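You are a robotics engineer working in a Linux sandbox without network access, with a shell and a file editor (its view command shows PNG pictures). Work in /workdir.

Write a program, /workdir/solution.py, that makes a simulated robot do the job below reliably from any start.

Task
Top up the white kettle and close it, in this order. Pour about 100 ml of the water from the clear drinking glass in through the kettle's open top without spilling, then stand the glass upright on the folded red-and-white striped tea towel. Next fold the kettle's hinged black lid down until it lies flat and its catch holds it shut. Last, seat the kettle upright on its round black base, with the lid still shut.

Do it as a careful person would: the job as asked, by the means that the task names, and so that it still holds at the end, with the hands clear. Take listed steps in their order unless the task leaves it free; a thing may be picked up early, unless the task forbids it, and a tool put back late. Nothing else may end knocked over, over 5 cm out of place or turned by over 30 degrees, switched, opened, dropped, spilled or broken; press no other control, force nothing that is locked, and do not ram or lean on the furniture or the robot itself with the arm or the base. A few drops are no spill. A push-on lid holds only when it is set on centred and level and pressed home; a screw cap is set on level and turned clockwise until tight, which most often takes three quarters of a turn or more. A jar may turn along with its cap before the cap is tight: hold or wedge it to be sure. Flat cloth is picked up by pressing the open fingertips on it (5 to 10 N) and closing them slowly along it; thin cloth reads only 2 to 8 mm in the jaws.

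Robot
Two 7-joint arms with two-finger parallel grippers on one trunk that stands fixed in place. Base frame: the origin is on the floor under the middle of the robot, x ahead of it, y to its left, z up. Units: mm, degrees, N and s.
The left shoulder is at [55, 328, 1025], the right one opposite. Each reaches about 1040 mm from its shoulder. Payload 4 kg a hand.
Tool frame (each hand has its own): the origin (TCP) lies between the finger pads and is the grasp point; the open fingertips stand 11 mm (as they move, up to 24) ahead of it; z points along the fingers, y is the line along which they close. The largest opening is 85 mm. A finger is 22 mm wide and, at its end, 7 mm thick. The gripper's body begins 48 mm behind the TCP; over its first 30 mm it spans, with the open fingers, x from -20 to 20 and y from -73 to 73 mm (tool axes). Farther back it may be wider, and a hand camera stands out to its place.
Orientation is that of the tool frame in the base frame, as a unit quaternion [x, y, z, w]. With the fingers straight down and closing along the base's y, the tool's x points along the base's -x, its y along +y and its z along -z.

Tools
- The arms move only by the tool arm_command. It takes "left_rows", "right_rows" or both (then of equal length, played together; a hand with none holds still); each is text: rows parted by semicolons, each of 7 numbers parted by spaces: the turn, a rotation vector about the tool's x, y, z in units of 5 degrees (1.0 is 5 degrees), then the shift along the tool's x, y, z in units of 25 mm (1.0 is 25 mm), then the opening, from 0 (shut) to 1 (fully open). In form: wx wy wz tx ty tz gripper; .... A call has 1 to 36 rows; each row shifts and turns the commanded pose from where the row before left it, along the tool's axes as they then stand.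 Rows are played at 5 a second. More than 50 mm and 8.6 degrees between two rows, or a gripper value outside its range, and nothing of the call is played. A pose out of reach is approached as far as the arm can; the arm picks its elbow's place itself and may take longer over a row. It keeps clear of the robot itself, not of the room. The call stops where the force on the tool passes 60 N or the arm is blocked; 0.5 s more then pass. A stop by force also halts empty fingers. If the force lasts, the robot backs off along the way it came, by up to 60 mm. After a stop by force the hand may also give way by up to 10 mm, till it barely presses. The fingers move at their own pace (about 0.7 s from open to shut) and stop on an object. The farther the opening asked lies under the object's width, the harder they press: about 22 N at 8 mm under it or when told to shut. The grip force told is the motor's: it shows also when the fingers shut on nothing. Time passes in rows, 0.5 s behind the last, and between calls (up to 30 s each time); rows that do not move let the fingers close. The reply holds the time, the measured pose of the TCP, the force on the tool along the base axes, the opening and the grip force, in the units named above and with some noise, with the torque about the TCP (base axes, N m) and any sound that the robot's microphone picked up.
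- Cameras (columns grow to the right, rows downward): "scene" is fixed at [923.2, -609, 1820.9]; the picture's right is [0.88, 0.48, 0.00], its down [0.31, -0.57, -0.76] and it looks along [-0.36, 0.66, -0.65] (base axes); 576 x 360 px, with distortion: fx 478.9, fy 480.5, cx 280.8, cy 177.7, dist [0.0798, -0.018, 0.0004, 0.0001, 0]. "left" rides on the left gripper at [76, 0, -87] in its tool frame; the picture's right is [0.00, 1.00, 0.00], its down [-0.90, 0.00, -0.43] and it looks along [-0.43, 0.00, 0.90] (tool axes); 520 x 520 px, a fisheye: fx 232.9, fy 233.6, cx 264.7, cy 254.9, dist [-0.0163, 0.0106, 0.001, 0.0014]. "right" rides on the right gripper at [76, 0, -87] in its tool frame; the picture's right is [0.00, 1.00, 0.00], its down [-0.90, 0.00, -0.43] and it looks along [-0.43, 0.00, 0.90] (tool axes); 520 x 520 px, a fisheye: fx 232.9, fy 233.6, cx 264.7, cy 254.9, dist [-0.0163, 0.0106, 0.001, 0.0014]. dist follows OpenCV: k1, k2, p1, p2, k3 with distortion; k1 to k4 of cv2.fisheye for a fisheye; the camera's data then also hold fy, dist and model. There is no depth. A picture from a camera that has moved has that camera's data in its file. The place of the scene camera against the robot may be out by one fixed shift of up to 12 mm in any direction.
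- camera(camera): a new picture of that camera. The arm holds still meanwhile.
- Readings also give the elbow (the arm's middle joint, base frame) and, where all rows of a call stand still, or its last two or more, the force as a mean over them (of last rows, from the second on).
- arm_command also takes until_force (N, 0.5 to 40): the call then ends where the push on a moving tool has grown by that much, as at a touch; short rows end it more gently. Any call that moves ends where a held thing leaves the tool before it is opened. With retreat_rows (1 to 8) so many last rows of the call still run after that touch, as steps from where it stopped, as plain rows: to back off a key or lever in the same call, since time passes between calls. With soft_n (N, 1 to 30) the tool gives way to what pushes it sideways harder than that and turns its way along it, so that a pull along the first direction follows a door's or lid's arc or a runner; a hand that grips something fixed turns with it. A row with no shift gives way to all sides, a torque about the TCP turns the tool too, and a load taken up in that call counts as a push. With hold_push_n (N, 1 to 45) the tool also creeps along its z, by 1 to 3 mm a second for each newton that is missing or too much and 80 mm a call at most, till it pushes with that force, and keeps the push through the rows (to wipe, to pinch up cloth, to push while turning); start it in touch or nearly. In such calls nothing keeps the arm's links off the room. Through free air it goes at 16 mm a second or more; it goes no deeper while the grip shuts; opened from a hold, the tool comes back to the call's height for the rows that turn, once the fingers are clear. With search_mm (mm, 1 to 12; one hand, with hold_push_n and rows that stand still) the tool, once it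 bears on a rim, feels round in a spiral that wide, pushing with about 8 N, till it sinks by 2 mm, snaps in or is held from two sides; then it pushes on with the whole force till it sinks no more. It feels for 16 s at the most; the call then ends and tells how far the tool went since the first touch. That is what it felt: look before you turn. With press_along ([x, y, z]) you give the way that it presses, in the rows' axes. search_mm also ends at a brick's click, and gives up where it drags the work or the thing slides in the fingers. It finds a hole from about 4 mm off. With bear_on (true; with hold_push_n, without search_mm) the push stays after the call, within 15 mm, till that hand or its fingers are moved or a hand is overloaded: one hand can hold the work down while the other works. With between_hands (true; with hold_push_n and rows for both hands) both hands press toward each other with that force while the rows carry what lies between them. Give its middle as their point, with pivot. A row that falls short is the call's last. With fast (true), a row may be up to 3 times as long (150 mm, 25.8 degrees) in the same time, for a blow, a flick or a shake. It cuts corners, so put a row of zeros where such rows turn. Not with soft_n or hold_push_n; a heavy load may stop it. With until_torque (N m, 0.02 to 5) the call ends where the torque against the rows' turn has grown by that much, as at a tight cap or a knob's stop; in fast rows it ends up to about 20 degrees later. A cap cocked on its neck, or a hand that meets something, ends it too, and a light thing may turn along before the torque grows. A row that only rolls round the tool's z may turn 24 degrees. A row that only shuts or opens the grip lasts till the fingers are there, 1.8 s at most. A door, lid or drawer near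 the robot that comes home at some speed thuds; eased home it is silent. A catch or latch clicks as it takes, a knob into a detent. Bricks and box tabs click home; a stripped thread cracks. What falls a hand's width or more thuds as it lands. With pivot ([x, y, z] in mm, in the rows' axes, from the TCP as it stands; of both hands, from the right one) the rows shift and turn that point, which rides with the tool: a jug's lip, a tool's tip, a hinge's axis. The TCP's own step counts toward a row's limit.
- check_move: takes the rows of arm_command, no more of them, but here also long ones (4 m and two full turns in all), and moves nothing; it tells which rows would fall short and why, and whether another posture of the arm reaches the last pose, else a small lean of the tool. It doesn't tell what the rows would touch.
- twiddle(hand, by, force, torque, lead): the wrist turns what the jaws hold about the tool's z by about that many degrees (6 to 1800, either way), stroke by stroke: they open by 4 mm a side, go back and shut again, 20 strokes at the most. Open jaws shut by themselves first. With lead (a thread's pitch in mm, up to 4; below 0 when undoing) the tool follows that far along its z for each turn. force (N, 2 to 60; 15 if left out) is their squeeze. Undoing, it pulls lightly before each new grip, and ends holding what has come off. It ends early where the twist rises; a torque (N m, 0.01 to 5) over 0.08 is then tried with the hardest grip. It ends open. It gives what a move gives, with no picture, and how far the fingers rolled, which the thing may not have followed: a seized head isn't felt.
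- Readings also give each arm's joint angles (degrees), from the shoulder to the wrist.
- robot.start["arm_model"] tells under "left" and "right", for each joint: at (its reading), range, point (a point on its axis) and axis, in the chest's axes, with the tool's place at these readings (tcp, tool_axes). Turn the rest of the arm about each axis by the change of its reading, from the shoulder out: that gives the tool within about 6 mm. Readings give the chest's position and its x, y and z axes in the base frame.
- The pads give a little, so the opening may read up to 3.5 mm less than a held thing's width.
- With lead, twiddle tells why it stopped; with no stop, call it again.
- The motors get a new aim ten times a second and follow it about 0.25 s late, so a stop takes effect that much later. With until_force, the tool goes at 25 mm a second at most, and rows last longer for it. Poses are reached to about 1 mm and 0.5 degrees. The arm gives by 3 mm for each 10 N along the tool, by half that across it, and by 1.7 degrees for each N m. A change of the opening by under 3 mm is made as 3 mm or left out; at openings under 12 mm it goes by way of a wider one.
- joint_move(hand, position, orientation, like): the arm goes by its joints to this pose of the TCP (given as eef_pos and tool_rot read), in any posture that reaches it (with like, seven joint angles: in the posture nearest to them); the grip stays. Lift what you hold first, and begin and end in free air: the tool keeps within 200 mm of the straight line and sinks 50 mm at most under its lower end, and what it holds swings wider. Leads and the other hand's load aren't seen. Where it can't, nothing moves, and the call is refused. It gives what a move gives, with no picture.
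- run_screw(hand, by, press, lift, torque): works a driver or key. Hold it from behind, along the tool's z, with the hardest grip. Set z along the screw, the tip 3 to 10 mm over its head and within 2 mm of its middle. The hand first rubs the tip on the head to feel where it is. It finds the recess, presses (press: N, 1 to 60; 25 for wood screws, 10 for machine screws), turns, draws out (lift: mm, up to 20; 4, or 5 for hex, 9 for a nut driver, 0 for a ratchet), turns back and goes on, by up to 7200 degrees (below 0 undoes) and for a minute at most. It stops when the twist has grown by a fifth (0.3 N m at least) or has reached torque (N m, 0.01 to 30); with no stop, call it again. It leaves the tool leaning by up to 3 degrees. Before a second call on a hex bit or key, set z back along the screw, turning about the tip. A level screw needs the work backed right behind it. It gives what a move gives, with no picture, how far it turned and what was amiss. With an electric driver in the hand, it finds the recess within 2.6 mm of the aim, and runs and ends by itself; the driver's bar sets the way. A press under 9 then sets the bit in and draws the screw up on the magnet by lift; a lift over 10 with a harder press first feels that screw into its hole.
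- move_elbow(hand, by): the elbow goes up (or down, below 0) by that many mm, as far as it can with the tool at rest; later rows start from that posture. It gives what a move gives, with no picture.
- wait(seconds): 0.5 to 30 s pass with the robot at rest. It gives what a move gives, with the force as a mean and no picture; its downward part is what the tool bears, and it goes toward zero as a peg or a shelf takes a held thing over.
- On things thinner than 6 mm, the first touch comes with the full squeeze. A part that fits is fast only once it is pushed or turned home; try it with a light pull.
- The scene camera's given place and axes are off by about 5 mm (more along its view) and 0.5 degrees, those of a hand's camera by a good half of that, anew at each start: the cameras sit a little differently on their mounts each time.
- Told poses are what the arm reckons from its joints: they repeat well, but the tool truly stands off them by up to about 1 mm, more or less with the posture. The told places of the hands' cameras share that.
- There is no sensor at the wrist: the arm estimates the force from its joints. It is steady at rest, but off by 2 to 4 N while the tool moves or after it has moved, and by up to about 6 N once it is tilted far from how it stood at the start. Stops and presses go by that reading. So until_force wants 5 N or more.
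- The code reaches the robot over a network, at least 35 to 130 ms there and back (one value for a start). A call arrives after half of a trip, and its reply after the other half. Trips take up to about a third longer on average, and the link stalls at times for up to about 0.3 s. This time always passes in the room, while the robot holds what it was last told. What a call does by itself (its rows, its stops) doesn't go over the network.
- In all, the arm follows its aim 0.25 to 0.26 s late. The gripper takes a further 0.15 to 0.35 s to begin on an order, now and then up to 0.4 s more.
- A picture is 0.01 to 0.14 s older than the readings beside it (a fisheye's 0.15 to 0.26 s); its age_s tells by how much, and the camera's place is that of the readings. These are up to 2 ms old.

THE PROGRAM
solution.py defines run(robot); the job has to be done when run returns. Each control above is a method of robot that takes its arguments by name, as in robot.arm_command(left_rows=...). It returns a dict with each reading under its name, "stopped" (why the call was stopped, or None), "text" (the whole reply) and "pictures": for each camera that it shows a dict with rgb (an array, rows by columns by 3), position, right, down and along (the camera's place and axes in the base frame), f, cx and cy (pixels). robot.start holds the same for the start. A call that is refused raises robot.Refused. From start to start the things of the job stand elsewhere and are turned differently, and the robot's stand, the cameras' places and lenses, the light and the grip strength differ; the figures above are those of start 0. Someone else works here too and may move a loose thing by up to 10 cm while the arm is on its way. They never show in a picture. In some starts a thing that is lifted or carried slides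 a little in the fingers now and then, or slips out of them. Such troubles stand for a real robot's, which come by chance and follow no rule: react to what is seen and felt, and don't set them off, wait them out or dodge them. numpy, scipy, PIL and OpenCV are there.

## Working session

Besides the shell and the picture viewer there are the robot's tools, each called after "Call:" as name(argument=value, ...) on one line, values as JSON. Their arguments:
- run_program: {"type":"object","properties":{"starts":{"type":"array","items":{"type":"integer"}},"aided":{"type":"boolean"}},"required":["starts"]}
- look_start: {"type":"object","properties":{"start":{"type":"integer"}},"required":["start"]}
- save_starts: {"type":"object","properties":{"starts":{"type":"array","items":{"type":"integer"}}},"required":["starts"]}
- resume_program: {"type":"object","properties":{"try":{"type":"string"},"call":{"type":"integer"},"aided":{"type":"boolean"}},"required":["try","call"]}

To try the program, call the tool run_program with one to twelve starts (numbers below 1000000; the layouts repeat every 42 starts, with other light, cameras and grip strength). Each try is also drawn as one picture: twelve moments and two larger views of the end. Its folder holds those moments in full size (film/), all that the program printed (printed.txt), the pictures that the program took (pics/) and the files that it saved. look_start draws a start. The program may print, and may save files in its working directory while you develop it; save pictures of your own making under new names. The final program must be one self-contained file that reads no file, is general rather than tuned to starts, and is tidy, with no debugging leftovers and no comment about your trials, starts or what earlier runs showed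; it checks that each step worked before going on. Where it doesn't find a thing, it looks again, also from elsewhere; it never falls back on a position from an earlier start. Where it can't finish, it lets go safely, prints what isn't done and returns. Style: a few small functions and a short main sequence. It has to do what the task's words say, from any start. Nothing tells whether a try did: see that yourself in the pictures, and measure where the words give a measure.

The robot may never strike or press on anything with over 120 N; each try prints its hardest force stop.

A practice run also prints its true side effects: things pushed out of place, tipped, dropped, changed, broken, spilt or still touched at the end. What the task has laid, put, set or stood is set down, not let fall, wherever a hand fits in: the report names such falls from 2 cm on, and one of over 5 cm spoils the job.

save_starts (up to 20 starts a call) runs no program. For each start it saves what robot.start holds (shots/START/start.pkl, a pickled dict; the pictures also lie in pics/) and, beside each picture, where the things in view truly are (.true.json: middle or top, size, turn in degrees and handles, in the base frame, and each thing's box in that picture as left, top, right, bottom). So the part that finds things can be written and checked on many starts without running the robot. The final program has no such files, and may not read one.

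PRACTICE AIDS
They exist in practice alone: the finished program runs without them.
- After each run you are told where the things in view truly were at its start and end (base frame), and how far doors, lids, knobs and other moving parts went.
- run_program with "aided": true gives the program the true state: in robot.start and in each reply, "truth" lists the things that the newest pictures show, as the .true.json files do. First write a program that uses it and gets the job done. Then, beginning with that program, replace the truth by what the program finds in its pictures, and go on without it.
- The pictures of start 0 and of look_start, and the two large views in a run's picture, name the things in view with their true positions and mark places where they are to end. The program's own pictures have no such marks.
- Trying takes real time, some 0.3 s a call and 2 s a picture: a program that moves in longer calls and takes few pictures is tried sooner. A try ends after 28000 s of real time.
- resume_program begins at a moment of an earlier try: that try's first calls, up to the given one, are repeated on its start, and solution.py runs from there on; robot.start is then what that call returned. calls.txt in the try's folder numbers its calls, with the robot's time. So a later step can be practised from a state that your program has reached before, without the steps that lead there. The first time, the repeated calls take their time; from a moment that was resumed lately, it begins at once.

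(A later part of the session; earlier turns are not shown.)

Call:
run_program(starts=[21002,21044,21012,21013,21014,21015,21016,21017,21019,21020,21022,21025])

```text
start 21002: the program ran to its end; ended at 455 s after 307 calls; force stops 0; side effects: none; picture: runs/083_start21002/film.png
truly, at the start (base frame, mm): drinking glass middle [715.0, 531.0, 956.0], turned -93.0 degrees; kettle middle [395.0, 530.0, 1008.0], turned -100.0 degrees; folded tea towel middle [156.0, 651.0, 918.0], turned -43.0 degrees; kettle lid middle [392.0, 509.0, 1166.0], turned to 81.8 degrees (shut 0.0, open 82.0); kettle base top [343.0, 811.0, 927.0], turned -138.0 degrees; kettle switch middle [296.0, 524.0, 932.0], turned to 0.0 degrees (shut 0.0, open 14.0); top kitchen unit drawer middle [408.0, 618.0, 787.0], slid to 0.0 (shut 0.0, open 475.0)
truly, at the end (base frame, mm): drinking glass middle [155.0, 647.0, 973.0], turned -39.0 degrees; kettle middle [373.0, 814.0, 1024.0], turned 9.0 degrees; folded tea towel middle [156.0, 651.0, 918.0], turned -43.0 degrees; kettle lid middle [346.0, 810.0, 1125.0], turned to -0.0 degrees (shut 0.0, open 82.0); kettle switch middle [412.0, 722.0, 948.0], turned to 0.0 degrees (shut 0.0, open 14.0); kettle base middle [343.0, 811.0, 921.0], turned -49.0 degrees; kettle base cord middle [570.0, 837.0, 958.0]; top kitchen unit drawer middle [408.0, 618.0, 787.0], slid to 0.0 (shut 0.0, open 475.0); kettle base plug middle [705.0, 833.0, 1080.0], turned -45.0 degrees; empty condensed milk tin middle [742.0, 714.0, 951.0], turned -135.0 degrees; washing-up liquid cap middle [797.0, 629.0, 1091.0], turned -45.0 degrees; second kitchen unit drawer middle [408.0, 618.0, 642.0], slid to 0.0 (shut 0.0, open 475.0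); bottle of washing-up liquid middle [797.0, 629.0, 1002.0], turned -45.0 degrees
truly, parts that move: kettle lid turns from 0 (shut) to 82 (open) degrees: 81.8 at the start, -0 to 81.9 on the way, -0 at the end; kettle switch turns from 0 (shut) to 14 (open) degrees: 0 at the start, 0 to 0 on the way, 0 at the end; top kitchen unit drawer slides from 0 (shut) to 475 (open) mm: 0 at the start, 0 to 0 on the way, 0 at the end; tap spout turns from 0 (shut) to 60 (open) degrees: 0 at the start, 0 to 0 on the way, 0 at the end; tap lever turns from 0 (shut) to 40 (open) degrees: -0 at the start, -0 to -0 on the way, -0 at the end; second kitchen unit drawer slides from 0 (shut) to 475 (open) mm: 0 at the start, 0 to 0 on the way, 0 at the end
l w2 UNSEEN8 ke UNSEEN12 ke UNSEEN14 keAbout 94 ml were poured.
 [231 click]All done.
 cpu81

start 21044: the program ran to its end; ended at 461 s after 307 calls; force stops 0; side effects: none; picture: runs/083_start21044/film.png
truly, at the start (base frame, mm): drinking glass middle [715.0, 531.0, 956.0], turned -93.0 degrees; kettle middle [395.0, 530.0, 1008.0], turned -100.0 degrees; folded tea towel middle [156.0, 651.0, 918.0], turned -43.0 degrees; kettle lid middle [392.0, 509.0, 1166.0], turned to 81.8 degrees (shut 0.0, open 82.0); kettle base top [343.0, 811.0, 927.0], turned -138.0 degrees; kettle switch middle [296.0, 524.0, 932.0], turned to 0.0 degrees (shut 0.0, open 14.0); top kitchen unit drawer middle [408.0, 618.0, 787.0], slid to 0.0 (shut 0.0, open 475.0)
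truly, at the end (base frame, mm): drinking glass middle [153.0, 657.0, 973.0], turned -36.0 degrees; kettle middle [374.0, 806.0, 1024.0], turned -18.0 degrees; folded tea towel middle [156.0, 651.0, 918.0], turned -43.0 degrees; kettle lid middle [348.0, 815.0, 1125.0], turned to -0.0 degrees (shut 0.0, open 82.0); kettle switch middle [368.0, 707.0, 948.0], turned to 0.0 degrees (shut 0.0, open 14.0); kettle base middle [343.0, 811.0, 921.0], turned -48.0 degrees; top kitchen unit drawer middle [408.0, 618.0, 787.0], slid to 0.0 (shut 0.0, open 475.0); kettle base cord middle [570.0, 837.0, 958.0]; kettle base plug middle [705.0, 833.0, 1080.0], turned -45.0 degrees; empty condensed milk tin middle [742.0, 714.0, 951.0], turned -135.0 degrees; second kitchen unit drawer middle [408.0, 618.0, 642.0], slid to 0.0 (shut 0.0, open 475.0)
truly, parts that move: kettle lid turns from 0 (shut) to 82 (open) degrees: 81.8 at the start, -0 to 81.9 on the way, -0 at the end; kettle switch turns from 0 (shut) to 14 (open) degrees: 0 at the start, 0 to 0 on the way, 0 at the end; top kitchen unit drawer slides from 0 (shut) to 475 (open) mm: 0 at the start, 0 to 0 on the way, 0 at the end; tap spout turns from 0 (shut) to 60 (open) degrees: 0 at the start, 0 to 0 on the way, 0 at the end; tap lever turns from 0 (shut) to 40 (open) degrees: -0 at the start, -0 to -0 on the way, -0 at the end; second kitchen unit drawer slides from 0 (shut) to 475 (open) mm: 0 at the start, 0 to 0 on the way, 0 at the end
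l w2About 100 ml were poured.
 UNSEEN42 to UNSEEN46 to [226 click]All done.
 cpu91

start 21012: the program ran to its end; ended at 298 s after 205 calls; force stops 0; side effects: none; picture: runs/083_start21012/film.png
truly, at the start (base frame, mm): drinking glass middle [574.0, 56.0, 956.0], turned 51.0 degrees; kettle middle [821.0, 60.0, 1008.0], turned 92.0 degrees; folded tea towel middle [557.0, 337.0, 918.0], turned -164.0 degrees; kettle lid middle [819.0, 82.0, 1166.0], turned to 81.8 degrees (shut 0.0, open 82.0); kettle base top [910.0, 306.0, 927.0], turned -82.0 degrees
truly, at the end (base frame, mm): drinking glass middle [554.0, 334.0, 973.0], turned 54.0 degrees; kettle middle [903.0, 328.0, 1027.0], turned 117.0 degrees; folded tea towel middle [557.0, 337.0, 918.0], turned -164.0 degrees; kettle lid middle [910.0, 301.0, 1128.0], turned to -0.0 degrees (shut 0.0, open 82.0); kettle base middle [919.0, 300.0, 921.0], turned 0.0 degrees; kettle base cord middle [1006.0, 260.0, 962.0]; top kitchen unit drawer middle [725.0, 199.0, 787.0], slid to 0.0 (shut 0.0, open 475.0); kettle base plug middle [1088.0, 140.0, 1080.0], turned -90.0 degrees; empty condensed milk tin middle [1030.0, 30.0, 951.0], turned -180.0 degrees; washing-up liquid cap middle [1008.0, -69.0, 1091.0], turned -90.0 degrees; bottle of washing-up liquid middle [1008.0, -69.0, 1002.0], turned -90.0 degrees; second kitchen unit drawer middle [725.0, 199.0, 642.0], slid to 0.0 (shut 0.0, open 475.0)
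truly, parts that move: kettle lid turns from 0 (shut) to 82 (open) degrees: 81.8 at the start, -0 to 81.8 on the way, -0 at the end; top kitchen unit drawer slides from 0 (shut) to 475 (open) mm: 0 at the start, 0 to 0 on the way, 0 at the end; kettle switch turns from 0 (shut) to 14 (open) degrees: 0 at the start, 0 to 0 on the way, 0 at the end; second kitchen unit drawer slides from 0 (shut) to 475 (open) mm: 0 at the start, 0 to 0 on the way, 0 at the end; tap spout turns from 0 (shut) to 60 (open) degrees: 0 at the start, 0 to 0 on the way, 0 at the end
l w2About 103 ml were poured.
 [120 click]All done.
 cpu48

start 21013: the program ran to its end; ended at 498 s after 353 calls; force stops 0; side effects: none; picture: runs/083_start21013/film.png
truly, at the start (base frame, mm): drinking glass middle [656.0, -9.0, 956.0], turned 131.0 degrees; kettle middle [862.0, -67.0, 1008.0], turned -100.0 degrees; folded tea towel middle [606.0, 317.0, 918.0], turned 131.0 degrees; kettle lid middle [859.0, -88.0, 1166.0], turned to 81.8 degrees (shut 0.0, open 82.0); kettle base top [889.0, 242.0, 927.0], turned 120.0 degrees
truly, at the end (base frame, mm): drinking glass middle [606.0, 316.0, 973.0], turned 140.0 degrees; kettle middle [878.0, 271.0, 1024.0], turned 111.0 degrees; folded tea towel middle [606.0, 317.0, 918.0], turned 131.0 degrees; kettle lid middle [888.0, 245.0, 1125.0], turned to -0.0 degrees (shut 0.0, open 82.0); kettle base middle [889.0, 242.0, 921.0], turned -150.0 degrees; kettle base cord middle [998.0, 105.0, 958.0]; top kitchen unit drawer middle [725.0, 199.0, 787.0], slid to 0.0 (shut 0.0, open 475.0); kettle base plug middle [1088.0, 140.0, 1080.0], turned -90.0 degrees; empty condensed milk tin middle [1030.0, 30.0, 951.0],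 turned -180.0 degrees; washing-up liquid cap middle [1008.0, -69.0, 1091.0], turned -90.0 degrees; bottle of washing-up liquid middle [1008.0, -69.0, 1002.0], turned -90.0 degrees; second kitchen unit drawer middle [725.0, 199.0, 642.0], slid to 0.0 (shut 0.0, open 475.0)
truly, parts that move: kettle lid turns from 0 (shut) to 82 (open) degrees: 81.8 at the start, -0 to 81.9 on the way, -0 at the end; kettle switch turns from 0 (shut) to 14 (open) degrees: 0 at the start, 0 to 0 on the way, 0 at the end; top kitchen unit drawer slides from 0 (shut) to 475 (open) mm: 0 at the start, 0 to 0 on the way, 0 at the end; second kitchen unit drawer slides from 0 (shut) to 475 (open) mm: 0 at the start, 0 to 0 on the way, 0 at the end; tap spout turns from 0 (shut) to 60 (open) degrees: 0 at the start, 0 to 0 on the way, 0 at the end; tap lever turns from 0 (shut) to 40 (open) degrees: -0 at the start, -0 to -0 on the way, -0 at the end
l w2About 95 ml were poured.
 [270 click]All done.
 cpu60

start 21014: the program ran to its end; ended at 336 s after 238 calls; force stops 0; side effects: none; picture: runs/083_start21014/film.png
truly, at the start (base frame, mm): drinking glass middle [520.0, 121.0, 956.0], turned 122.0 degrees; kettle middle [780.0, 72.0, 1008.0], turned 121.0 degrees; folded tea towel middle [587.0, 340.0, 918.0], turned -117.0 degrees; kettle lid middle [768.0, 90.0, 1166.0], turned to 81.8 degrees (shut 0.0, open 82.0); kettle base top [953.0, 375.0, 927.0], turned -3.0 degrees
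truly, at the end (base frame, mm): drinking glass middle [586.0, 338.0, 973.0], turned 152.0 degrees; kettle middle [942.0, 395.0, 1027.0], turned 125.0 degrees; folded tea towel middle [587.0, 340.0, 918.0], turned -117.0 degrees; kettle lid middle [960.0, 378.0, 1128.0], turned to -0.0 degrees (shut 0.0, open 82.0); kettle base cord middle [982.0, 279.0, 958.0]; kettle base middle [960.0, 366.0, 921.0], turned 93.0 degrees; kettle base plug middle [1088.0, 190.0, 1080.0], turned -90.0 degrees; top kitchen unit drawer middle [725.0, 249.0, 787.0], slid to 0.0 (shut 0.0, open 475.0); empty condensed milk tin middle [1030.0, 80.0, 951.0], turned -180.0 degrees; washing-up liquid cap middle [1008.0, -19.0, 1091.0], turned -90.0 degrees; bottle of washing-up liquid middle [1008.0, -19.0, 1002.0], turned -90.0 degrees
truly, parts that move: kettle lid turns from 0 (shut) to 82 (open) degrees: 81.8 at the start, -0 to 82 on the way, -0 at the end; kettle switch turns from 0 (shut) to 14 (open) degrees: 0 at the start, 0 to 0 on the way, 0 at the end; top kitchen unit drawer slides from 0 (shut) to 475 (open) mm: 0 at the start, 0 to 0 on the way, 0 at the end; second kitchen unit drawer slides from 0 (shut) to 475 (open) mm: 0 at the start, 0 to 0 on the way, 0 at the end; tap spout turns from 0 (shut) to 60 (open) degrees: 0 at the start, 0 to 0 on the way, 0 at the end
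l w2About 103 ml were poured.
 [152 click]All done.
 cpu46

start 21015: the program ran to its end; ended at 307 s after 206 calls; force stops 0; side effects: none; picture: runs/083_start21015/film.png
truly, at the start (base frame, mm): drinking glass middle [432.0, 472.0, 956.0], turned -49.0 degrees; kettle middle [620.0, 570.0, 1008.0], turned -45.0 degrees; folded tea towel middle [300.0, 601.0, 918.0], turned 142.0 degrees; kettle lid middle [636.0, 555.0, 1166.0], turned to 81.8 degrees (shut 0.0, open 82.0); kettle base top [392.0, 832.0, 927.0], turned 132.0 degrees; kettle switch middle [569.0, 484.0, 932.0], turned to 0.0 degrees (shut 0.0, open 14.0); top kitchen unit drawer middle [408.0, 618.0, 787.0], slid to 0.0 (shut 0.0, open 475.0)
truly, at the end (base frame, mm): drinking glass middle [299.0, 598.0, 973.0], turned -24.0 degrees; kettle middle [420.0, 817.0, 1024.0], turned -34.0 degrees; folded tea towel middle [300.0, 601.0, 918.0], turned 142.0 degrees; kettle lid middle [398.0, 833.0, 1125.0], turned to -0.0 degrees (shut 0.0, open 82.0); kettle switch middle [387.0, 724.0, 948.0], turned to 0.0 degrees (shut 0.0, open 14.0); kettle base middle [392.0, 832.0, 921.0], turned -138.0 degrees; kettle base cord middle [573.0, 772.0, 971.0]; top kitchen unit drawer middle [408.0, 618.0, 787.0], slid to 0.0 (shut 0.0, open 475.0); kettle base plug middle [705.0, 833.0, 1080.0], turned -45.0 degrees; empty condensed milk tin middle [742.0, 714.0, 951.0], turned -135.0 degrees; second kitchen unit drawer middle [408.0, 618.0, 642.0], slid to 0.0 (shut 0.0, open 475.0)
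truly, parts that move: kettle lid turns from 0 (shut) to 82 (open) degrees: 81.8 at the start, -0 to 81.8 on the way, -0 at the end; kettle switch turns from 0 (shut) to 14 (open) degrees: 0 at the start, 0 to 0 on the way, 0 at the end; top kitchen unit drawer slides from 0 (shut) to 475 (open) mm: 0 at the start, 0 to 0 on the way, 0 at the end; second kitchen unit drawer slides from 0 (shut) to 475 (open) mm: 0 at the start, 0 to 0 on the way, 0 at the end; tap spout turns from 0 (shut) to 60 (open) degrees: 0 at the start, 0 to 0 on the way, 0 at the end
l w2About 98 ml were poured.
 [139 click]All done.
 cpu56

start 21016: the program ran to its end; ended at 312 s after 213 calls; force stops 0; side effects: none; picture: runs/083_start21016/film.png
truly, at the start (base frame, mm): drinking glass middle [595.0, 43.0, 956.0], turned -58.0 degrees; kettle middle [865.0, 145.0, 1008.0], turned -98.0 degrees; folded tea towel middle [611.0, 413.0, 918.0], turned 164.0 degrees; kettle lid middle [862.0, 123.0, 1166.0], turned to 81.8 degrees (shut 0.0, open 82.0); kettle base top [895.0, 386.0, 927.0], turned 81.0 degrees
truly, at the end (base frame, mm): drinking glass middle [610.0, 415.0, 973.0], turned -48.0 degrees; kettle middle [894.0, 351.0, 1024.0], turned -97.0 degrees; folded tea towel middle [611.0, 413.0, 918.0], turned 164.0 degrees; kettle lid middle [898.0, 379.0, 1125.0], turned to -0.0 degrees (shut 0.0, open 82.0); kettle base top [895.0, 386.0, 927.0], turned 81.0 degrees; kettle switch middle [795.0, 338.0, 948.0], turned to 0.0 degrees (shut 0.0, open 14.0); kettle base middle [895.0, 386.0, 921.0], turned 171.0 degrees; kettle base cord middle [956.0, 226.0, 973.0]; top kitchen unit drawer middle [725.0, 249.0, 787.0], slid to 0.0 (shut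 0.0, open 475.0); kettle base plug middle [1088.0, 190.0, 1080.0], turned -90.0 degrees; empty condensed milk tin middle [1030.0, 80.0, 951.0], turned -180.0 degrees; washing-up liquid cap middle [1008.0, -19.0, 1091.0], turned -90.0 degrees; bottle of washing-up liquid middle [1008.0, -19.0, 1002.0], turned -90.0 degrees; second kitchen unit drawer middle [725.0, 249.0, 642.0], slid to 0.0 (shut 0.0, open 475.0)
truly, parts that move: kettle lid turns from 0 (shut) to 82 (open) degrees: 81.8 at the start, -0 to 81.8 on the way, -0 at the end; kettle switch turns from 0 (shut) to 14 (open) degrees: 0 at the start, 0 to 0 on the way, 0 at the end; top kitchen unit drawer slides from 0 (shut) to 475 (open) mm: 0 at the start, 0 to 0 on the way, 0 at the end; second kitchen unit drawer slides from 0 (shut) to 475 (open) mm: 0 at the start, 0 to 0 on the way, 0 at the end; tap spout turns from 0 (shut) to 60 (open) degrees: 0 at the start, 0 to 0 on the way, 0 at the end
l w2About 102 ml were poured.
 [139 click]All done.
 cpu58

start 21017: the program ran to its end; ended at 359 s after 229 calls; force stops 0; side effects: none; picture: runs/083_start21017/film.png
truly, at the start (base frame, mm): drinking glass middle [445.0, -489.0, 956.0], turned -53.0 degrees; kettle middle [649.0, -579.0, 1008.0], turned 51.0 degrees; folded tea towel middle [640.0, -199.0, 918.0], turned -17.0 degrees; kettle lid middle [662.0, -562.0, 1166.0], turned to 81.8 degrees (shut 0.0, open 82.0); kettle base top [856.0, -394.0, 927.0], turned 33.0 degrees; door lever middle [8.0, 660.0, 1021.0], turned to -0.0 degrees (shut 0.0, open 40.0); kettle base cord middle [781.0, -567.0, 966.0]; kettle base middle [856.0, -394.0, 921.0], turned 123.0 degrees; kettle switch middle [739.0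, -621.0, 932.0], turned to 0.0 degrees (shut 0.0, open 14.0)
truly, at the end (base frame, mm): drinking glass middle [639.0, -200.0, 973.0], turned -43.0 degrees; kettle middle [831.0, -375.0, 1024.0], turned 144.0 degrees; folded tea towel middle [640.0, -199.0, 918.0], turned -17.0 degrees; kettle lid middle [853.0, -392.0, 1125.0], turned to -0.0 degrees (shut 0.0, open 82.0); kettle base cord middle [781.0, -567.0, 966.0]; kettle base plug middle [833.0, -705.0, 1080.0], turned -135.0 degrees; kettle base middle [856.0, -394.0, 921.0], turned 123.0 degrees; empty condensed milk tin middle [714.0, -742.0, 951.0], turned 135.0 degrees; door lever middle [8.0, 660.0, 1021.0], turned to -0.0 degrees (shut 0.0, open 40.0)
truly, parts that move: kettle lid turns from 0 (shut) to 82 (open) degrees: 81.8 at the start, -0 to 81.8 on the way, -0 at the end; door lever turns from 0 (shut) to 40 (open) degrees: -0 at the start, -0 to -0 on the way, -0 at the end; kettle switch turns from 0 (shut) to 14 (open) degrees: 0 at the start, 0 to 0 on the way, 0 at the end; tap spout turns from 0 (shut) to 60 (open) degrees: 0 at the start, 0 to 0 on the way, 0 at the end; second kitchen unit drawer slides from 0 (shut) to 475 (open) mm: 0 at the start, 0 to 0 on the way, 0 at the end
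r w2About 102 ml were poured.
 [138 click]All done.
 cpu65

start 21019: the program ran to its end; ended at 481 s after 335 calls; force stops 0; side effects: none; picture: runs/083_start21019/film.png
truly, at the start (base frame, mm): drinking glass middle [583.0, -50.0, 956.0], turned -73.0 degrees; kettle middle [862.0, 134.0, 1008.0], turned 179.0 degrees; folded tea towel middle [613.0, 432.0, 918.0], turned -84.0 degrees; kettle lid middle [840.0, 134.0, 1166.0], turned to 81.8 degrees (shut 0.0, open 82.0); kettle base top [866.0, 367.0, 927.0], turned 97.0 degrees
truly, at the end (base frame, mm): drinking glass middle [614.0, 430.0, 973.0], turned -39.0 degrees; kettle middle [858.0, 338.0, 1024.0], turned -105.0 degrees; folded tea towel middle [613.0, 432.0, 918.0], turned -84.0 degrees; kettle lid middle [865.0, 365.0, 1125.0], turned to -0.0 degrees (shut 0.0, open 82.0); kettle base top [866.0, 367.0, 927.0], turned 97.0 degrees; kettle switch middle [758.0, 339.0, 948.0], turned to 0.0 degrees (shut 0.0, open 14.0); kettle base middle [866.0, 367.0, 921.0], turned -173.0 degrees; kettle base cord middle [958.0, 207.0, 968.0]; top kitchen unit drawer middle [725.0, 249.0, 787.0], slid to 0.0 (shut 0.0, open 475.0); kettle base plug middle [1088.0, 190.0, 1080.0], turned -90.0 degrees; empty condensed milk tin middle [1030.0, 80.0, 951.0], turned -180.0 degrees; washing-up liquid cap middle [1008.0, -19.0, 1091.0], turned -90.0 degrees; bottle of washing-up liquid middle [1008.0, -19.0, 1002.0], turned -90.0 degrees; second kitchen unit drawer middle [725.0, 249.0, 642.0], slid to 0.0 (shut 0.0, open 475.0)
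truly, parts that move: kettle lid turns from 0 (shut) to 82 (open) degrees: 81.8 at the start, -0 to 81.9 on the way, -0 at the end; kettle switch turns from 0 (shut) to 14 (open) degrees: 0 at the start, 0 to 0 on the way, 0 at the end; top kitchen unit drawer slides from 0 (shut) to 475 (open) mm: 0 at the start, 0 to 0 on the way, 0 at the end; tap spout turns from 0 (shut) to 60 (open) degrees: 0 at the start, 0 to 0 on the way, 0 at the end; second kitchen unit drawer slides from 0 (shut) to 475 (open) mm: 0 at the start, 0 to 0 on the way, 0 at the end
l w2About 99 ml were poured.
 [206 click]All done.
 cpu71

start 21020: the program ran to its end; ended at 340 s after 232 calls; force stops 0; side effects: none; picture: runs/083_start21020/film.png
truly, at the start (base frame, mm): drinking glass middle [519.0, 1.0, 956.0], turned -90.0 degrees; kettle middle [728.0, -64.0, 1008.0], turned -126.0 degrees; folded tea towel middle [604.0, 387.0, 918.0], turned 52.0 degrees; kettle lid middle [716.0, -82.0, 1166.0], turned to 81.8 degrees (shut 0.0, open 82.0); kettle base top [891.0, 343.0, 927.0], turned 148.0 degrees
truly, at the end (base frame, mm): drinking glass middle [605.0, 391.0, 973.0], turned -84.0 degrees; kettle middle [881.0, 310.0, 1024.0], turned -114.0 degrees; folded tea towel middle [604.0, 387.0, 918.0], turned 52.0 degrees; kettle lid middle [892.0, 335.0, 1125.0], turned to -0.0 degrees (shut 0.0, open 82.0); kettle switch middle [782.0, 327.0, 948.0], turned to 0.0 degrees (shut 0.0, open 14.0); kettle base middle [891.0, 343.0, 921.0], turned -122.0 degrees; top kitchen unit drawer middle [725.0, 199.0, 787.0], slid to 0.0 (shut 0.0, open 475.0); kettle base cord middle [1018.0, 172.0, 943.0]; kettle base plug middle [1088.0, 140.0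, 1080.0], turned -90.0 degrees; empty condensed milk tin middle [1030.0, 30.0, 951.0], turned -180.0 degrees; washing-up liquid cap middle [1008.0, -69.0, 1091.0], turned -90.0 degrees; second kitchen unit drawer middle [725.0, 199.0, 642.0], slid to 0.0 (shut 0.0, open 475.0); bottle of washing-up liquid middle [1008.0, -69.0, 1002.0], turned -90.0 degrees
truly, parts that move: kettle lid turns from 0 (shut) to 82 (open) degrees: 81.8 at the start, -0 to 81.8 on the way, -0 at the end; kettle switch turns from 0 (shut) to 14 (open) degrees: 0 at the start, 0 to 0 on the way, 0 at the end; top kitchen unit drawer slides from 0 (shut) to 475 (open) mm: 0 at the start, 0 to 0 on the way, 0 at the end; second kitchen unit drawer slides from 0 (shut) to 475 (open) mm: 0 at the start, 0 to 0 on the way, 0 at the end; tap spout turns from 0 (shut) to 60 (open) degrees: 0 at the start, 0 to 0 on the way, 0 at the end
l w2About 91 ml were poured.
 [155 click]All done.
 cpu61

start 21022: the program ran to its end; ended at 368 s after 236 calls; force stops 0; side effects: none; picture: runs/083_start21022/film.png
truly, at the start (base frame, mm): drinking glass middle [535.0, 380.0, 956.0], turned -1.0 degrees; kettle middle [577.0, 609.0, 1008.0], turned 105.0 degrees; folded tea towel middle [339.0, 456.0, 918.0], turned 28.0 degrees; kettle lid middle [571.0, 630.0, 1166.0], turned to 81.8 degrees (shut 0.0, open 82.0); kettle base top [480.0, 868.0, 927.0], turned 34.0 degrees; top kitchen unit drawer middle [408.0, 618.0, 787.0], slid to 0.0 (shut 0.0, open 475.0)
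truly, at the end (base frame, mm): drinking glass middle [338.0, 459.0, 973.0], turned 1.0 degrees; kettle middle [459.0, 877.0, 1027.0], turned 176.0 degrees; folded tea towel middle [339.0, 456.0, 918.0], turned 28.0 degrees; kettle lid middle [486.0, 880.0, 1128.0], turned to -0.0 degrees (shut 0.0, open 82.0); kettle base cord middle [564.0, 825.0, 959.0]; kettle base middle [496.0, 868.0, 921.0], turned 131.0 degrees; kettle base plug middle [705.0, 833.0, 1080.0], turned -45.0 degrees; empty condensed milk tin middle [742.0, 714.0, 951.0], turned -135.0 degrees; top kitchen unit drawer middle [408.0, 618.0, 787.0], slid to 0.0 (shut 0.0, open 475.0); washing-up liquid cap middle [797.0, 629.0, 1091.0], turned -45.0 degrees; bottle of washing-up liquid middle [797.0, 629.0, 1002.0], turned -45.0 degrees
truly, parts that move: kettle lid turns from 0 (shut) to 82 (open) degrees: 81.8 at the start, -0 to 81.8 on the way, -0 at the end; top kitchen unit drawer slides from 0 (shut) to 475 (open) mm: 0 at the start, 0 to 0 on the way, 0 at the end; kettle switch turns from 0 (shut) to 14 (open) degrees: 0 at the start, 0 to 0 on the way, 0 at the end; tap spout turns from 0 (shut) to 60 (open) degrees: 0 at the start, 0 to 0 on the way, 0 at the end; second kitchen unit drawer slides from 0 (shut) to 475 (open) mm: 0 at the start, 0 to 0 on the way, 0 at the end
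l w2About 105 ml were poured.
 [144 click]All done.
 cpu60

start 21025: the program ran to its end; ended at 313 s after 208 calls; force stops 0; side effects: none; picture: runs/083_start21025/film.png
truly, at the start (base frame, mm): drinking glass middle [550.0, -88.0, 956.0], turned 119.0 degrees; kettle middle [791.0, -33.0, 1008.0], turned 74.0 degrees; folded tea towel middle [618.0, 363.0, 918.0], turned -79.0 degrees; kettle lid middle [796.0, -12.0, 1166.0], turned to 81.8 degrees (shut 0.0, open 82.0); kettle base top [953.0, 325.0, 927.0], turned -95.0 degrees
truly, at the end (base frame, mm): drinking glass middle [615.0, 366.0, 973.0], turned 141.0 degrees; kettle middle [944.0, 344.0, 1027.0], turned 115.0 degrees; folded tea towel middle [618.0, 363.0, 918.0], turned -79.0 degrees; kettle lid middle [949.0, 317.0, 1128.0], turned to -0.0 degrees (shut 0.0, open 82.0); kettle base middle [962.0, 314.0, 921.0], turned -12.0 degrees; kettle base cord middle [1027.0, 258.0, 957.0]; kettle base plug middle [1088.0, 140.0, 1080.0], turned -90.0 degrees; top kitchen unit drawer middle [725.0, 199.0, 787.0], slid to 0.0 (shut 0.0, open 475.0); empty condensed milk tin middle [1030.0, 30.0, 951.0], turned -180.0 degrees; washing-up liquid cap middle [1008.0, -69.0, 1091.0], turned -90.0 degrees; bottle of washing-up liquid middle [1008.0, -69.0, 1002.0], turned -90.0 degrees
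truly, parts that move: kettle lid turns from 0 (shut) to 82 (open) degrees: 81.8 at the start, -0 to 81.8 on the way, -0 at the end; kettle switch turns from 0 (shut) to 14 (open) degrees: 0 at the start, 0 to 0 on the way, 0 at the end; top kitchen unit drawer slides from 0 (shut) to 475 (open) mm: 0 at the start, 0 to 0 on the way, 0 at the end; tap spout turns from 0 (shut) to 60 (open) degrees: 0 at the start, 0 to 0 on the way, 0 at the end; second kitchen unit drawer slides from 0 (shut) to 475 (open) mm: 0 at the start, 0 to 0 on the way, 0 at the end
l w2About 103 ml were poured.
 [120 click]All done.
 cpu42
```

```bash
cd /workdir/dev; ls; cat mk.sh; wc -l p1.py p2a.py p2b.py p3.py p2c.py p2d.py p4.py; ls ../runs | tail -20
```

```text
a1.py
a10.py
a11.py
a12.py
a13.py
a14.py
a2.py
a3.py
a4.py
a5.py
a6.py
a7.py
a8.py
a9.py
aid.py
b1.py
b10.py
b2.py
b3.py
b4.py
b5.py
b6.py
b7.py
b8.py
b9.py
base.py
bf.pkl
bs.pkl
c1.py
c10.py
c11.py
c12.py
c13.py
c14.py
c2.py
c3.py
c3b.py
c4.py
c5.py
c6.py
c7.py
c8.py
c9.py
c9s.py
carry.pkl
dbg.py
dbg2.py
dbg3.py
dbg4.py
devw.py
ds.py
e1.py
e10.py
e2.py
e3.py
e4.py
e5.py
e6.py
e7.py
e8.py
e9.py
ed.py
fail5.pkl
fin.pkl
fin.py
final_068.py
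g1.py
h1.py
h10.py
h11.py
h12.py
h13.py
h14.py
h15.py
h15_0.pkl
h15_1.pkl
h15b.py
h16.py
h16b.py
h17.py
h1_0.txt
h1_1.txt
h2.py
h3.py
h4.py
h5.py
h6.py
h7.py
h8.py
h8_0.pkl
h8_1.pkl
h9.py
hang.py
hang2.py
i1.py
i2.py
i3.py
i4.py
i5.py
i6.py
i7.py
j1.py
j10.py
j11.py
j12.py
j13.py
j14.py
j15.py
j16.pkl
j16.py
j17.pkl
j17.py
j18.py
j19.py
j2.pkl
j2.py
j20.py
j21.py
j22.py
j23.py
j3.py
j4.py
j5.py
j6.py
j7.pkl
j7.py
j8.py
j9.py
j9a.pkl
j9b.pkl
j9c.pkl
k0.pkl
k1.pkl
k1.py
k2.py
k3.py
k4.py
kin.py
kr.pkl
ld.py
lk.py
loc0.pkl
loc1.pkl
m0.png
m1.png
m2.png
m3.png
m4.png
mk.sh
mk1.py
mka.sh
mo.py
mont.py
mv.pkl
mv.py
mv2.py
mv3.py
mv4.py
o1.txt
o2.txt
ov.py
p1.py
p1_c10.py
p1_c11.py
p1_c12.py
p1_c13.py
p1_c14a.py
p1_old.py
p2a.py
p2a_c13.py
p2a_old.py
p2b.py
p2b_c13.py
p2b_old.py
p2c.py
p2c_c10.py
p2c_c11.py
p2c_c12.py
p2c_c13.py
p2c_c14a.py
p2c_region.py
p2d.py
p2d_c11.py
p2d_c12.py
p2d_c13.py
p2d_c14a.py
p3.py
p3_c10.py
p3_c12.py
p3_c13.py
p3_c14a.py
p3_old.py
p4.py
p4_c10.py
p4_c11.py
p4_c12.py
p4_c13.py
p4_c14a.py
p4_c5.py
p4_old.py
pv.py
q.py
r1.png
r1.py
r2.py
r3.py
s1.py
s2.py
s3.py
show.py
sim.py
simall.sh
sl.py
slides.py
t1.py
t10.py
t11.py
t12.py
t13.py
t2.py
t3.py
t4.py
t5.py
t6.py
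t7.py
t8.py
t9.py
tab.py
tab2.py
tau2.py
tau3.py
tow.pkl
tr.py
trk
u1.py
u2.py
u3.py
util.py
v.png
v1.py
v2.png
v2.py
w1.py
w2.py
w3.py
w4.py
w5.py
wh.py
x1.py
x10.py
x11.py
x12.py
x13.py
x14.py
x2.py
x3.py
x4.py
x5.py
x6.py
x7.py
x8.py
x9.py
xr.py
z1.py
z2.py
z3.py
z4.py
z5.py
z6.py
z7.py
z8.py
cd /workdir/dev; cat p1.py p2a.py p2b.py p3.py p2c.py p2d.py p4.py > ../solution.py; python -m py_compile ../solution.py; rm -rf ../__pycache__
  315 p1.py
   71 p2a.py
   82 p2b.py
  418 p3.py
  178 p2c.py
  160 p2d.py
  415 p4.py
 1639 total
082_start21005
082_start21006
082_start21007
082_start21008
082_start21009
082_start21010
082_start21021
082_start21063
083_start21002
083_start21012
083_start21013
083_start21014
083_start21015
083_start21016
083_start21017
083_start21019
083_start21020
083_start21022
083_start21025
083_start21044
```

```bash
cd /workdir/dev; sh mk.sh; wc ../solution.py; sed -n 1,420p ../solution.py
```

```text
 1639  9688 77674 ../solution.py
"""Top up the kettle from the glass, stand the glass on the towel, shut the lid, seat the kettle.

Units are mm and degrees. A pose is a 4 x 4 matrix in the base frame. A thing's own frame has its
origin under the middle of its foot and z up; the kettle's x points to its handle.
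"""
import contextlib
import copy
import functools
import heapq
import itertools

import cv2
import numpy as np
from scipy.ndimage import binary_erosion
from scipy.optimize import least_squares
from scipy.spatial import cKDTree
from scipy.spatial.transform import Rotation

UP = np.array([0.0, 0.0, 1.0])
WORKTOP, LOW = 910.0, 50.0
OPEN = 85.0
UPPER_ARM, FOREARM, HAND = 420.0, 314.0, 310.0


class Unfinished(Exception):
    """A step could not be done."""


class NoWay(Unfinished):
    """None of the plans for a move is clear."""


# ---------------------------------------------------------------- geometry

def heading(yaw):
    return np.array([np.cos(np.radians(yaw)), np.sin(np.radians(yaw)), 0.0])


def bearing(vector):
    return np.degrees(np.arctan2(vector[1], vector[0]))


def tilt_of(transform):
    return np.degrees(np.arccos(min(transform[2, 2], 1)))


def unit(vectors):
    return vectors / (np.linalg.norm(vectors, axis=-1, keepdims=True) + 1e-12)


def pose(point=(0, 0, 0), turn=(0, 0, 0)):
    """The pose at a point, turned by a rotation vector."""
    result = np.eye(4)
    result[:3, :3], result[:3, 3] = cv2.Rodrigues(np.radians(np.array(turn, float)))[0], point
    return result


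def turn_of(transform):
    return np.degrees(Rotation.from_matrix(transform[:3, :3]).as_rotvec())


def tool(point, yaw, pitch, roll=0):
    """A tool pose that points along yaw, pitched down, with the camera on top before the roll."""
    return pose(point, yaw * UP) @ pose(turn=(0, 90 + pitch, 0)) @ pose(turn=(180 + roll) * UP)


def standing(place):
    """The upright pose on the worktop under a pose."""
    return pose([*place[:2, 3], WORKTOP], bearing(place[:3, 0]) * UP)


def turned(transform, turn, about):
    return pose(about, turn) @ pose(-about) @ transform


def placed(transform, points):
    """Points of a frame in the outer frame; a stack of poses gives a stack of point sets."""
    return points @ transform[..., :3, :3].swapaxes(-1, -2) + transform[..., None, :3, 3]


def carried(transform, spheres):
    """Spheres, as rows of centre and radius, in the outer frame."""
    return np.c_[placed(transform, spheres[:, :3]), spheres[:, 3]]


def blend(poses, mm, degrees, least=1):
    """The straight way through the poses, in steps no longer than given."""
    steps = [poses[0]]
    for a, b in zip(poses, poses[1:]):
        shift, turn = b[:3, 3] - a[:3, 3], turn_of(b @ np.linalg.inv(a))
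        count = int(np.ceil(max(np.linalg.norm(shift) / mm, np.linalg.norm(turn) / degrees, least, 1)))
        for part in np.arange(1, count + 1) / count:
            steps.append(pose(part * shift) @ turned(a, part * turn, a[:3, 3]))
    return np.array(steps)


def apart(a, b):
    """The distance and the angle between two poses."""
    return np.linalg.norm(b[:3, 3] - a[:3, 3]), np.linalg.norm(turn_of(b @ np.linalg.inv(a)))


def wrist_of(poses):
    return poses[..., :3, 3] - HAND * poses[..., :3, 2]


def line(corners, step=10):
    corners = np.array(corners, float)
    return np.vstack([np.linspace(a, b, 1 + int(np.linalg.norm(b - a) / step), endpoint=False)
                      for a, b in zip(corners, corners[1:])] + [corners[-1]])


def ring(radius, height, count):
    angles = np.linspace(0, 2 * np.pi, count, endpoint=False)
    return np.column_stack([radius * np.cos(angles), radius * np.sin(angles), np.full(count, height)])


def lathe(*profile, step=10):
    """Points on a round surface with the given (radius, height) profile."""
    return np.vstack([ring(r, z, 1 + int(2 * np.pi * r / step)) for r, z in line(profile, step)])


def grid(*axes):
    return np.stack(np.meshgrid(*axes, indexing="ij"), -1).astype(float)


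def ball_joint(rotations, last):
    """The angles about z, y and z that give each rotation, going on from the last angles without a jump."""
    first = np.degrees(np.arctan2(rotations[:, 1, 2], rotations[:, 0, 2]))
    third = np.degrees(np.arctan2(rotations[:, 2, 1], -rotations[:, 2, 0]))
    flips = np.unwrap([last[0], *first], period=180)[1:] - first
    second = np.degrees(np.arccos(rotations[:, 2, 2].clip(-1, 1))) * np.cos(np.radians(flips))
    return np.column_stack([first + flips, second, np.unwrap([last[2], *(third + flips)], period=360)[1:]])


# ---------------------------------------------------------------- the arm

class Arm:
    def __init__(self, robot, hand):
        self.robot, self.hand, self.reply = robot, hand, robot.start
        self.model = robot.start["arm_model"][hand]
        self.chest = np.array(robot.start["chest position"])
        self.shoulder = self.chain(self.joints)[1][1]
        upright = np.linalg.inv(self.chain(np.zeros(7))[0])
        self.senses = np.sign([turn_of(self.chain(joints)[0] @ upright).sum() for joints in np.eye(7)])
        self.opening, self.tare = OPEN, 0.0
        self.cameras = {hand: (), "scene": ()}
        self.other = None
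        self.heard_click = False
        self.load = self.first_grip = self.taken_from = None

    def call(self, control, **arguments):
        self.reply = getattr(self.robot, control)(**arguments)
        self.heard_click |= "click" in self.reply["text"]

    def read(self, name):
        return np.array(self.reply[f"{self.hand}_{name}"])

    @property
    def joints(self):
        return self.read("joint angles")

    @property
    def width(self):
        return self.read("gripper_width")

    @property
    def weight(self):
        return -self.read("ft_force")[2] - self.tare

    @property
    def holding(self):
        return self.load and self.load[0]

    @property
    def hooks(self):
        return self.holding == "kettle"

    @property
    def pose(self):
        return pose(self.read("eef_pos"), np.degrees(Rotation.from_quat(self.read("tool_rot")).as_rotvec()))

    @property
    def load_pose(self):
        return self.pose @ self.load[1]

    @property
    def aloft(self):
        return self.load_pose[2, 3] > WORKTOP + LOW

    def chain(self, joints):
        """The tool's pose and a point of each joint at the given joint angles."""
        motion, points = pose(self.chest), []
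        for angle, at, point, axis in zip(joints, *(self.model[key] for key in ("at", "point", "axis"))):
            points.append((motion @ [*point, 1])[:3])
            motion = motion @ turned(np.eye(4), (angle - at) * unit(np.array(axis)), np.array(point))
        rest = pose(self.model["tcp"])
        rest[:3, :3] = np.transpose(self.model["tool_axes"])
        return motion @ rest, np.array(points)

    @property
    def body(self):
        """Spheres that cover the arm and its hand."""
        limb = line([self.shoulder, self.read("elbow"), wrist_of(self.pose)], 50)
        return np.vstack([np.insert(limb, 3, 60, axis=1), carried(self.pose, hand_spheres(self.width)) + [0, 0, 0, 10]])

    def elbow_for(self, wrists, lean):
        """Where the elbow stands when it leans that far to the right of straight up."""
        span = np.linalg.norm(wrists - self.shoulder, axis=-1, keepdims=True)
        out = (wrists - self.shoulder) / span
        right = unit(np.cross(out, UP))
        along = np.minimum((UPPER_ARM ** 2 - FOREARM ** 2 + span ** 2) / (2 * span), UPPER_ARM)
        side = np.cos(np.radians(lean)) * np.cross(right, out) + np.sin(np.radians(lean)) * right
        return self.shoulder + along * out + np.sqrt(UPPER_ARM ** 2 - along ** 2) * side

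    @property
    def lean(self):
        leans = np.arange(-120, 121)
        return leans[np.linalg.norm(self.elbow_for(wrist_of(self.pose), leans[:, None]) - self.read("elbow"), axis=1).argmin()]

    def postures(self, poses, leans, joints):
        """The joint angles for close tool poses and their leans, going on from the given angles."""
        wrists = wrist_of(poses)
        elbows = self.elbow_for(wrists, leans)
        upper, fore = unit(elbows - self.shoulder), unit(wrists - elbows)
        hinge = unit(np.cross(upper, fore))
        upper_axes, fore_axes = (np.stack([np.cross(hinge, limb), hinge, limb], -1) for limb in (upper, fore))
        hand, last = fore_axes.swapaxes(1, 2) @ poses[:, :3, :3] * [-1, -1, 1], joints * self.senses
        bend = np.degrees(np.arccos(np.sum(upper * fore, 1)))
        return np.column_stack([ball_joint(upper_axes, last[:3]), bend, ball_joint(hand, last[4:])]) * self.senses

    def allows(self, postures, first):
        """Whether the joints keep some degrees from the ends of their ranges, or get no nearer to them than at first."""
        low, high = np.transpose(self.model["range"]) + np.outer([1, -1], [10, 1, 50, 1, 10, 1, 10])
        return np.all((np.minimum(low, first - 3) < postures) & (postures < np.maximum(high, first + 3)))

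    def take(self, poses, postures, step_size=20):
        """Go along a leg by the joints. Rows only fill in while the wrist is bent: else the elbow wanders in them."""
        last = self.joints
        for index, (step, joints) in enumerate(zip(poses, postures), 1):
            if index == len(poses) or (abs(joints[5]) > 5 and np.abs(postures[index] - last).max() > step_size):
                try:
                    self.call("joint_move", hand=self.hand, position=step[:3, 3].tolist(), like=joints.tolist(),
                              orientation=Rotation.from_matrix(step[:3, :3]).as_quat().tolist())
                    self.check(self.reply["stopped"])
                except self.robot.Refused:
                    if last[5] * joints[5] < 20 * 20 or self.follow([step], 15, 4):
                        raise
                last = joints

    def guide(self, poses):
        """Go through the poses in small steps by the joints, with the elbow leaning as it does."""
        poses = blend(poses, 12, 4)
        self.take(poses[1:], self.postures(poses, self.lean, self.joints)[1:], 8)

    def unwind(self, end):
        """Go straight to a posture by the joints, in free air."""
        for joints in np.linspace(self.joints, end, 2 + int(np.abs(end - self.joints).max() / 45))[1:]:
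            self.take([self.chain(joints)[0]], [joints])

    def rows(self, steps):
        moves = np.linalg.inv(steps[:-1]) @ steps[1:]
        rows = [np.r_[turn_of(move) / 5, move[:3, 3] / 25, self.opening / OPEN] for move in moves]
        return {f"{self.hand}_rows": ";".join(" ".join(f"{value:.4f}" for value in row) for row in rows)}

    def follow(self, poses, mm=40, degrees=7, **options):
        """Move through the poses. Gives the reason if the arm stopped early."""
        steps = blend([self.pose, *poses], mm, degrees)[1:]
        for first in range(0, len(steps), 35):
            part = np.array([self.pose, *steps[first:first + 35]])
            self.call("arm_command", **self.rows(part), **options)
            if self.reply["stopped"] or "out of reach" in self.reply["text"]:
                return self.reply["stopped"] or "out of reach"
        return None

    def holds(self):
        """Whether the glass keeps the fingers apart, or the kettle weighs on them wherever it has to hang free."""
        return (self.weight > 6 or not self.aloft) if self.hooks else self.width > 62

    def check(self, stop=None):
        """A lost load is a failure; so is a stop, unless it was only for a load that shifted in the fingers."""
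        if self.load and not self.holds():
            raise Unfinished(f"the {self.holding} has slipped from the hand")
        if stop and "left the tool" not in stop:
            raise Unfinished(f"the arm stopped: {stop}")

    def go(self, poses, mm=40, degrees=7):
        for goal in poses:
            for _ in range(4):
                stop = self.follow([goal], mm, degrees)
                self.check(stop)
                if not stop:
                    break

    def glide(self, poses, mm):
        """Move through close poses without a halt, unless the load shifts."""
        for _ in range(4):
            stop = self.follow(poses, mm)
            self.check(stop)
            if not stop:
                return
            poses = poses[np.argmin([sum(apart(self.pose, step)) for step in poses]):]

    def grip(self, opening):
        """Set the opening and give the width that the fingers reached."""
        self.opening = opening
        self.follow([self.pose])
        return self.width

    def look(self):
        """The pictures of the hand's and the scene's camera, once the arm is at rest."""
        self.call("wait", seconds=0.7)
        body = np.vstack([self.body, self.other.body])
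        return [Picture(self.robot.camera(camera=name)["pictures"][name], body, *learnt)
                for name, learnt in self.cameras.items()]


# ---------------------------------------------------------------- pictures

FISHEYE_ANGLE = 1.09
NO_SPHERES = np.zeros((0, 4))


def hidden(eye, points, spheres):
    """Whether each point lies behind one of the spheres."""
    rays, centres = points - eye, spheres[:, :3] - eye
    along = unit(rays) @ centres.T
    touching = np.sqrt(np.abs(np.sum(centres ** 2, 1) - spheres[:, 3] ** 2))
    return np.any((touching < along) & (along < np.linalg.norm(rays, axis=-1, keepdims=True)), -1)


class Picture:
    """A picture with its camera's pose; the spheres of the robot's own body may block its view."""

    def __init__(self, data, body=NO_SPHERES, error=np.zeros(6), granite=0):
        self.data, self.granite = data, granite
        self.told = pose(data["position"])
        self.told[:3, :3] = np.column_stack([data["right"], data["down"], data["along"]])
        self.camera = self.told @ pose(error[:3], error[3:])
        self.eye = self.camera[:3, 3]
        self.body = body[np.linalg.norm(body[:, :3] - self.eye, axis=1) > body[:, 3]]
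        self.colour = np.log(cv2.GaussianBlur(data["rgb"].astype(np.float32), (0, 0), 0.7) + 25)
        self.light = self.colour.mean(2)

    def project(self, points):
        x, y, z = np.moveaxis((points - self.eye) @ self.camera[:3, :3], -1, 0)
        k, off_axis = self.data["dist"], np.hypot(x, y) + 1e-9
        if self.data["model"] == "fisheye":
            angle = np.arctan2(off_axis, z)
            radius = np.where(angle < FISHEYE_ANGLE, angle * np.polyval([*k[::-1], 1], angle ** 2), 9)
        else:
            slope = np.minimum(off_axis / np.maximum(z, 1e-6), 1.5)
            radius = slope * np.polyval([k[4], k[1], k[0], 1], slope ** 2)
        return np.stack([self.data["cx"] + self.data["f"] * radius * x / off_axis,
                         self.data["cy"] + self.data["fy"] * radius * y / off_axis], -1)

    def sample(self, image, points):
        """The image's values where rows of points appear; zero outside it."""
        return cv2.remap(image, self.project(points).astype(np.float32), None, cv2.INTER_LINEAR)

    def sees(self, points, spheres):
        """Whether each point is in the picture, and behind neither the robot nor one of the spheres."""
        pixels = self.project(points)
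        inside = np.all((pixels > 3) & (pixels < np.subtract(self.light.shape[::-1], 4)), -1)
        return inside & ~hidden(self.eye, points, np.vstack([self.body, spheres]))

    def speckle(self):
        """How strongly each place is speckled like the granite, which reads about 1."""
        xx, yy, xy = (cv2.Sobel(self.light, -1, *order) for order in ((2, 0), (0, 2), (1, 1)))
        spots = cv2.medianBlur(np.clip(400 * np.sqrt(np.abs(xx * yy - xy * xy)), 0, 255).astype(np.uint8), 11)
        return spots.astype(np.float32) / np.percentile(spots, 96)

    def traits(self):
        """Brightness, redness and blueness of each place against the granite's, and its speckle."""
        red, green, blue = np.moveaxis(cv2.GaussianBlur(self.colour, (0, 0), 1.5) - self.granite, -1, 0)
        return np.dstack([green, red - green, blue - green, self.speckle])

    def coolness(self):
        return 3 * (self.traits[..., 2] - self.traits[..., 1])

    def red_or_white(self):
        return self.traits[..., 0] + 2 * self.traits[..., 1]


def worktop_middle(scene):
    """The middle of the largest stretch of granite."""
    plane = grid(np.arange(0, 1300, 5), np.arange(-1200, 1200, 5), [WORKTOP])[:, :, 0]
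    granite = cv2.blur(scene.sample(scene.speckle, plane), (11, 11)) > 0.45
    widest = plane.reshape(-1, 3)[cv2.blur(1.0 * granite, (121, 121), borderType=cv2.BORDER_CONSTANT).argmax()]
    return plane[granite & (np.linalg.norm(plane - widest, axis=2) < 550)].mean(0)


def overview(arm, middle):
    """Three tool poses high over the worktop that look at it from different sides."""
    yaw, distance = bearing(middle - arm.shoulder), np.hypot(*(middle - arm.shoulder)[:2])
    point = middle - 150 * heading(yaw) + 400 * UP
    pitch = np.interp(distance, [550, 770], [68, 45])
    return [tool(point + 80 * side * heading(yaw + 90), yaw + 10 * side, pitch, -40 * side) for side in (0, -1, 1)]


def grain(picture, plane):
    """The fine pattern that the picture shows on the worktop's plane, with unit contrast."""
    flat = picture.sample(picture.light, plane)
    fine = cv2.GaussianBlur(flat, (0, 0), 1) - cv2.GaussianBlur(flat, (0, 0), 3)
    speckled = picture.sample(picture.speckle, plane) > 0.3
    return speckled * np.clip(fine / np.sqrt(cv2.GaussianBlur(fine ** 2, (0, 0), 3) + 1e-4), -2, 2)


def matches(first, second, plane):
    """Places on the plane where the two pictures show the same patch of granite."""
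    a, b = grain(first, plane), grain(second, plane)
    pairs = []
    for row, column in itertools.product(range(26, len(a) - 26, 14), repeat=2):
        fit = cv2.matchTemplate(b[row - 26:row + 27, column - 26:column + 27],
                                a[row - 10:row + 11, column - 10:column + 11], cv2.TM_CCOEFF_NORMED)
        if fit.max() > 0.65 and np.sum(fit > 0.5 * fit.max()) < 22:
            fine = cv2.resize(fit, None, fx=9, fy=9, interpolation=cv2.INTER_CUBIC)
```

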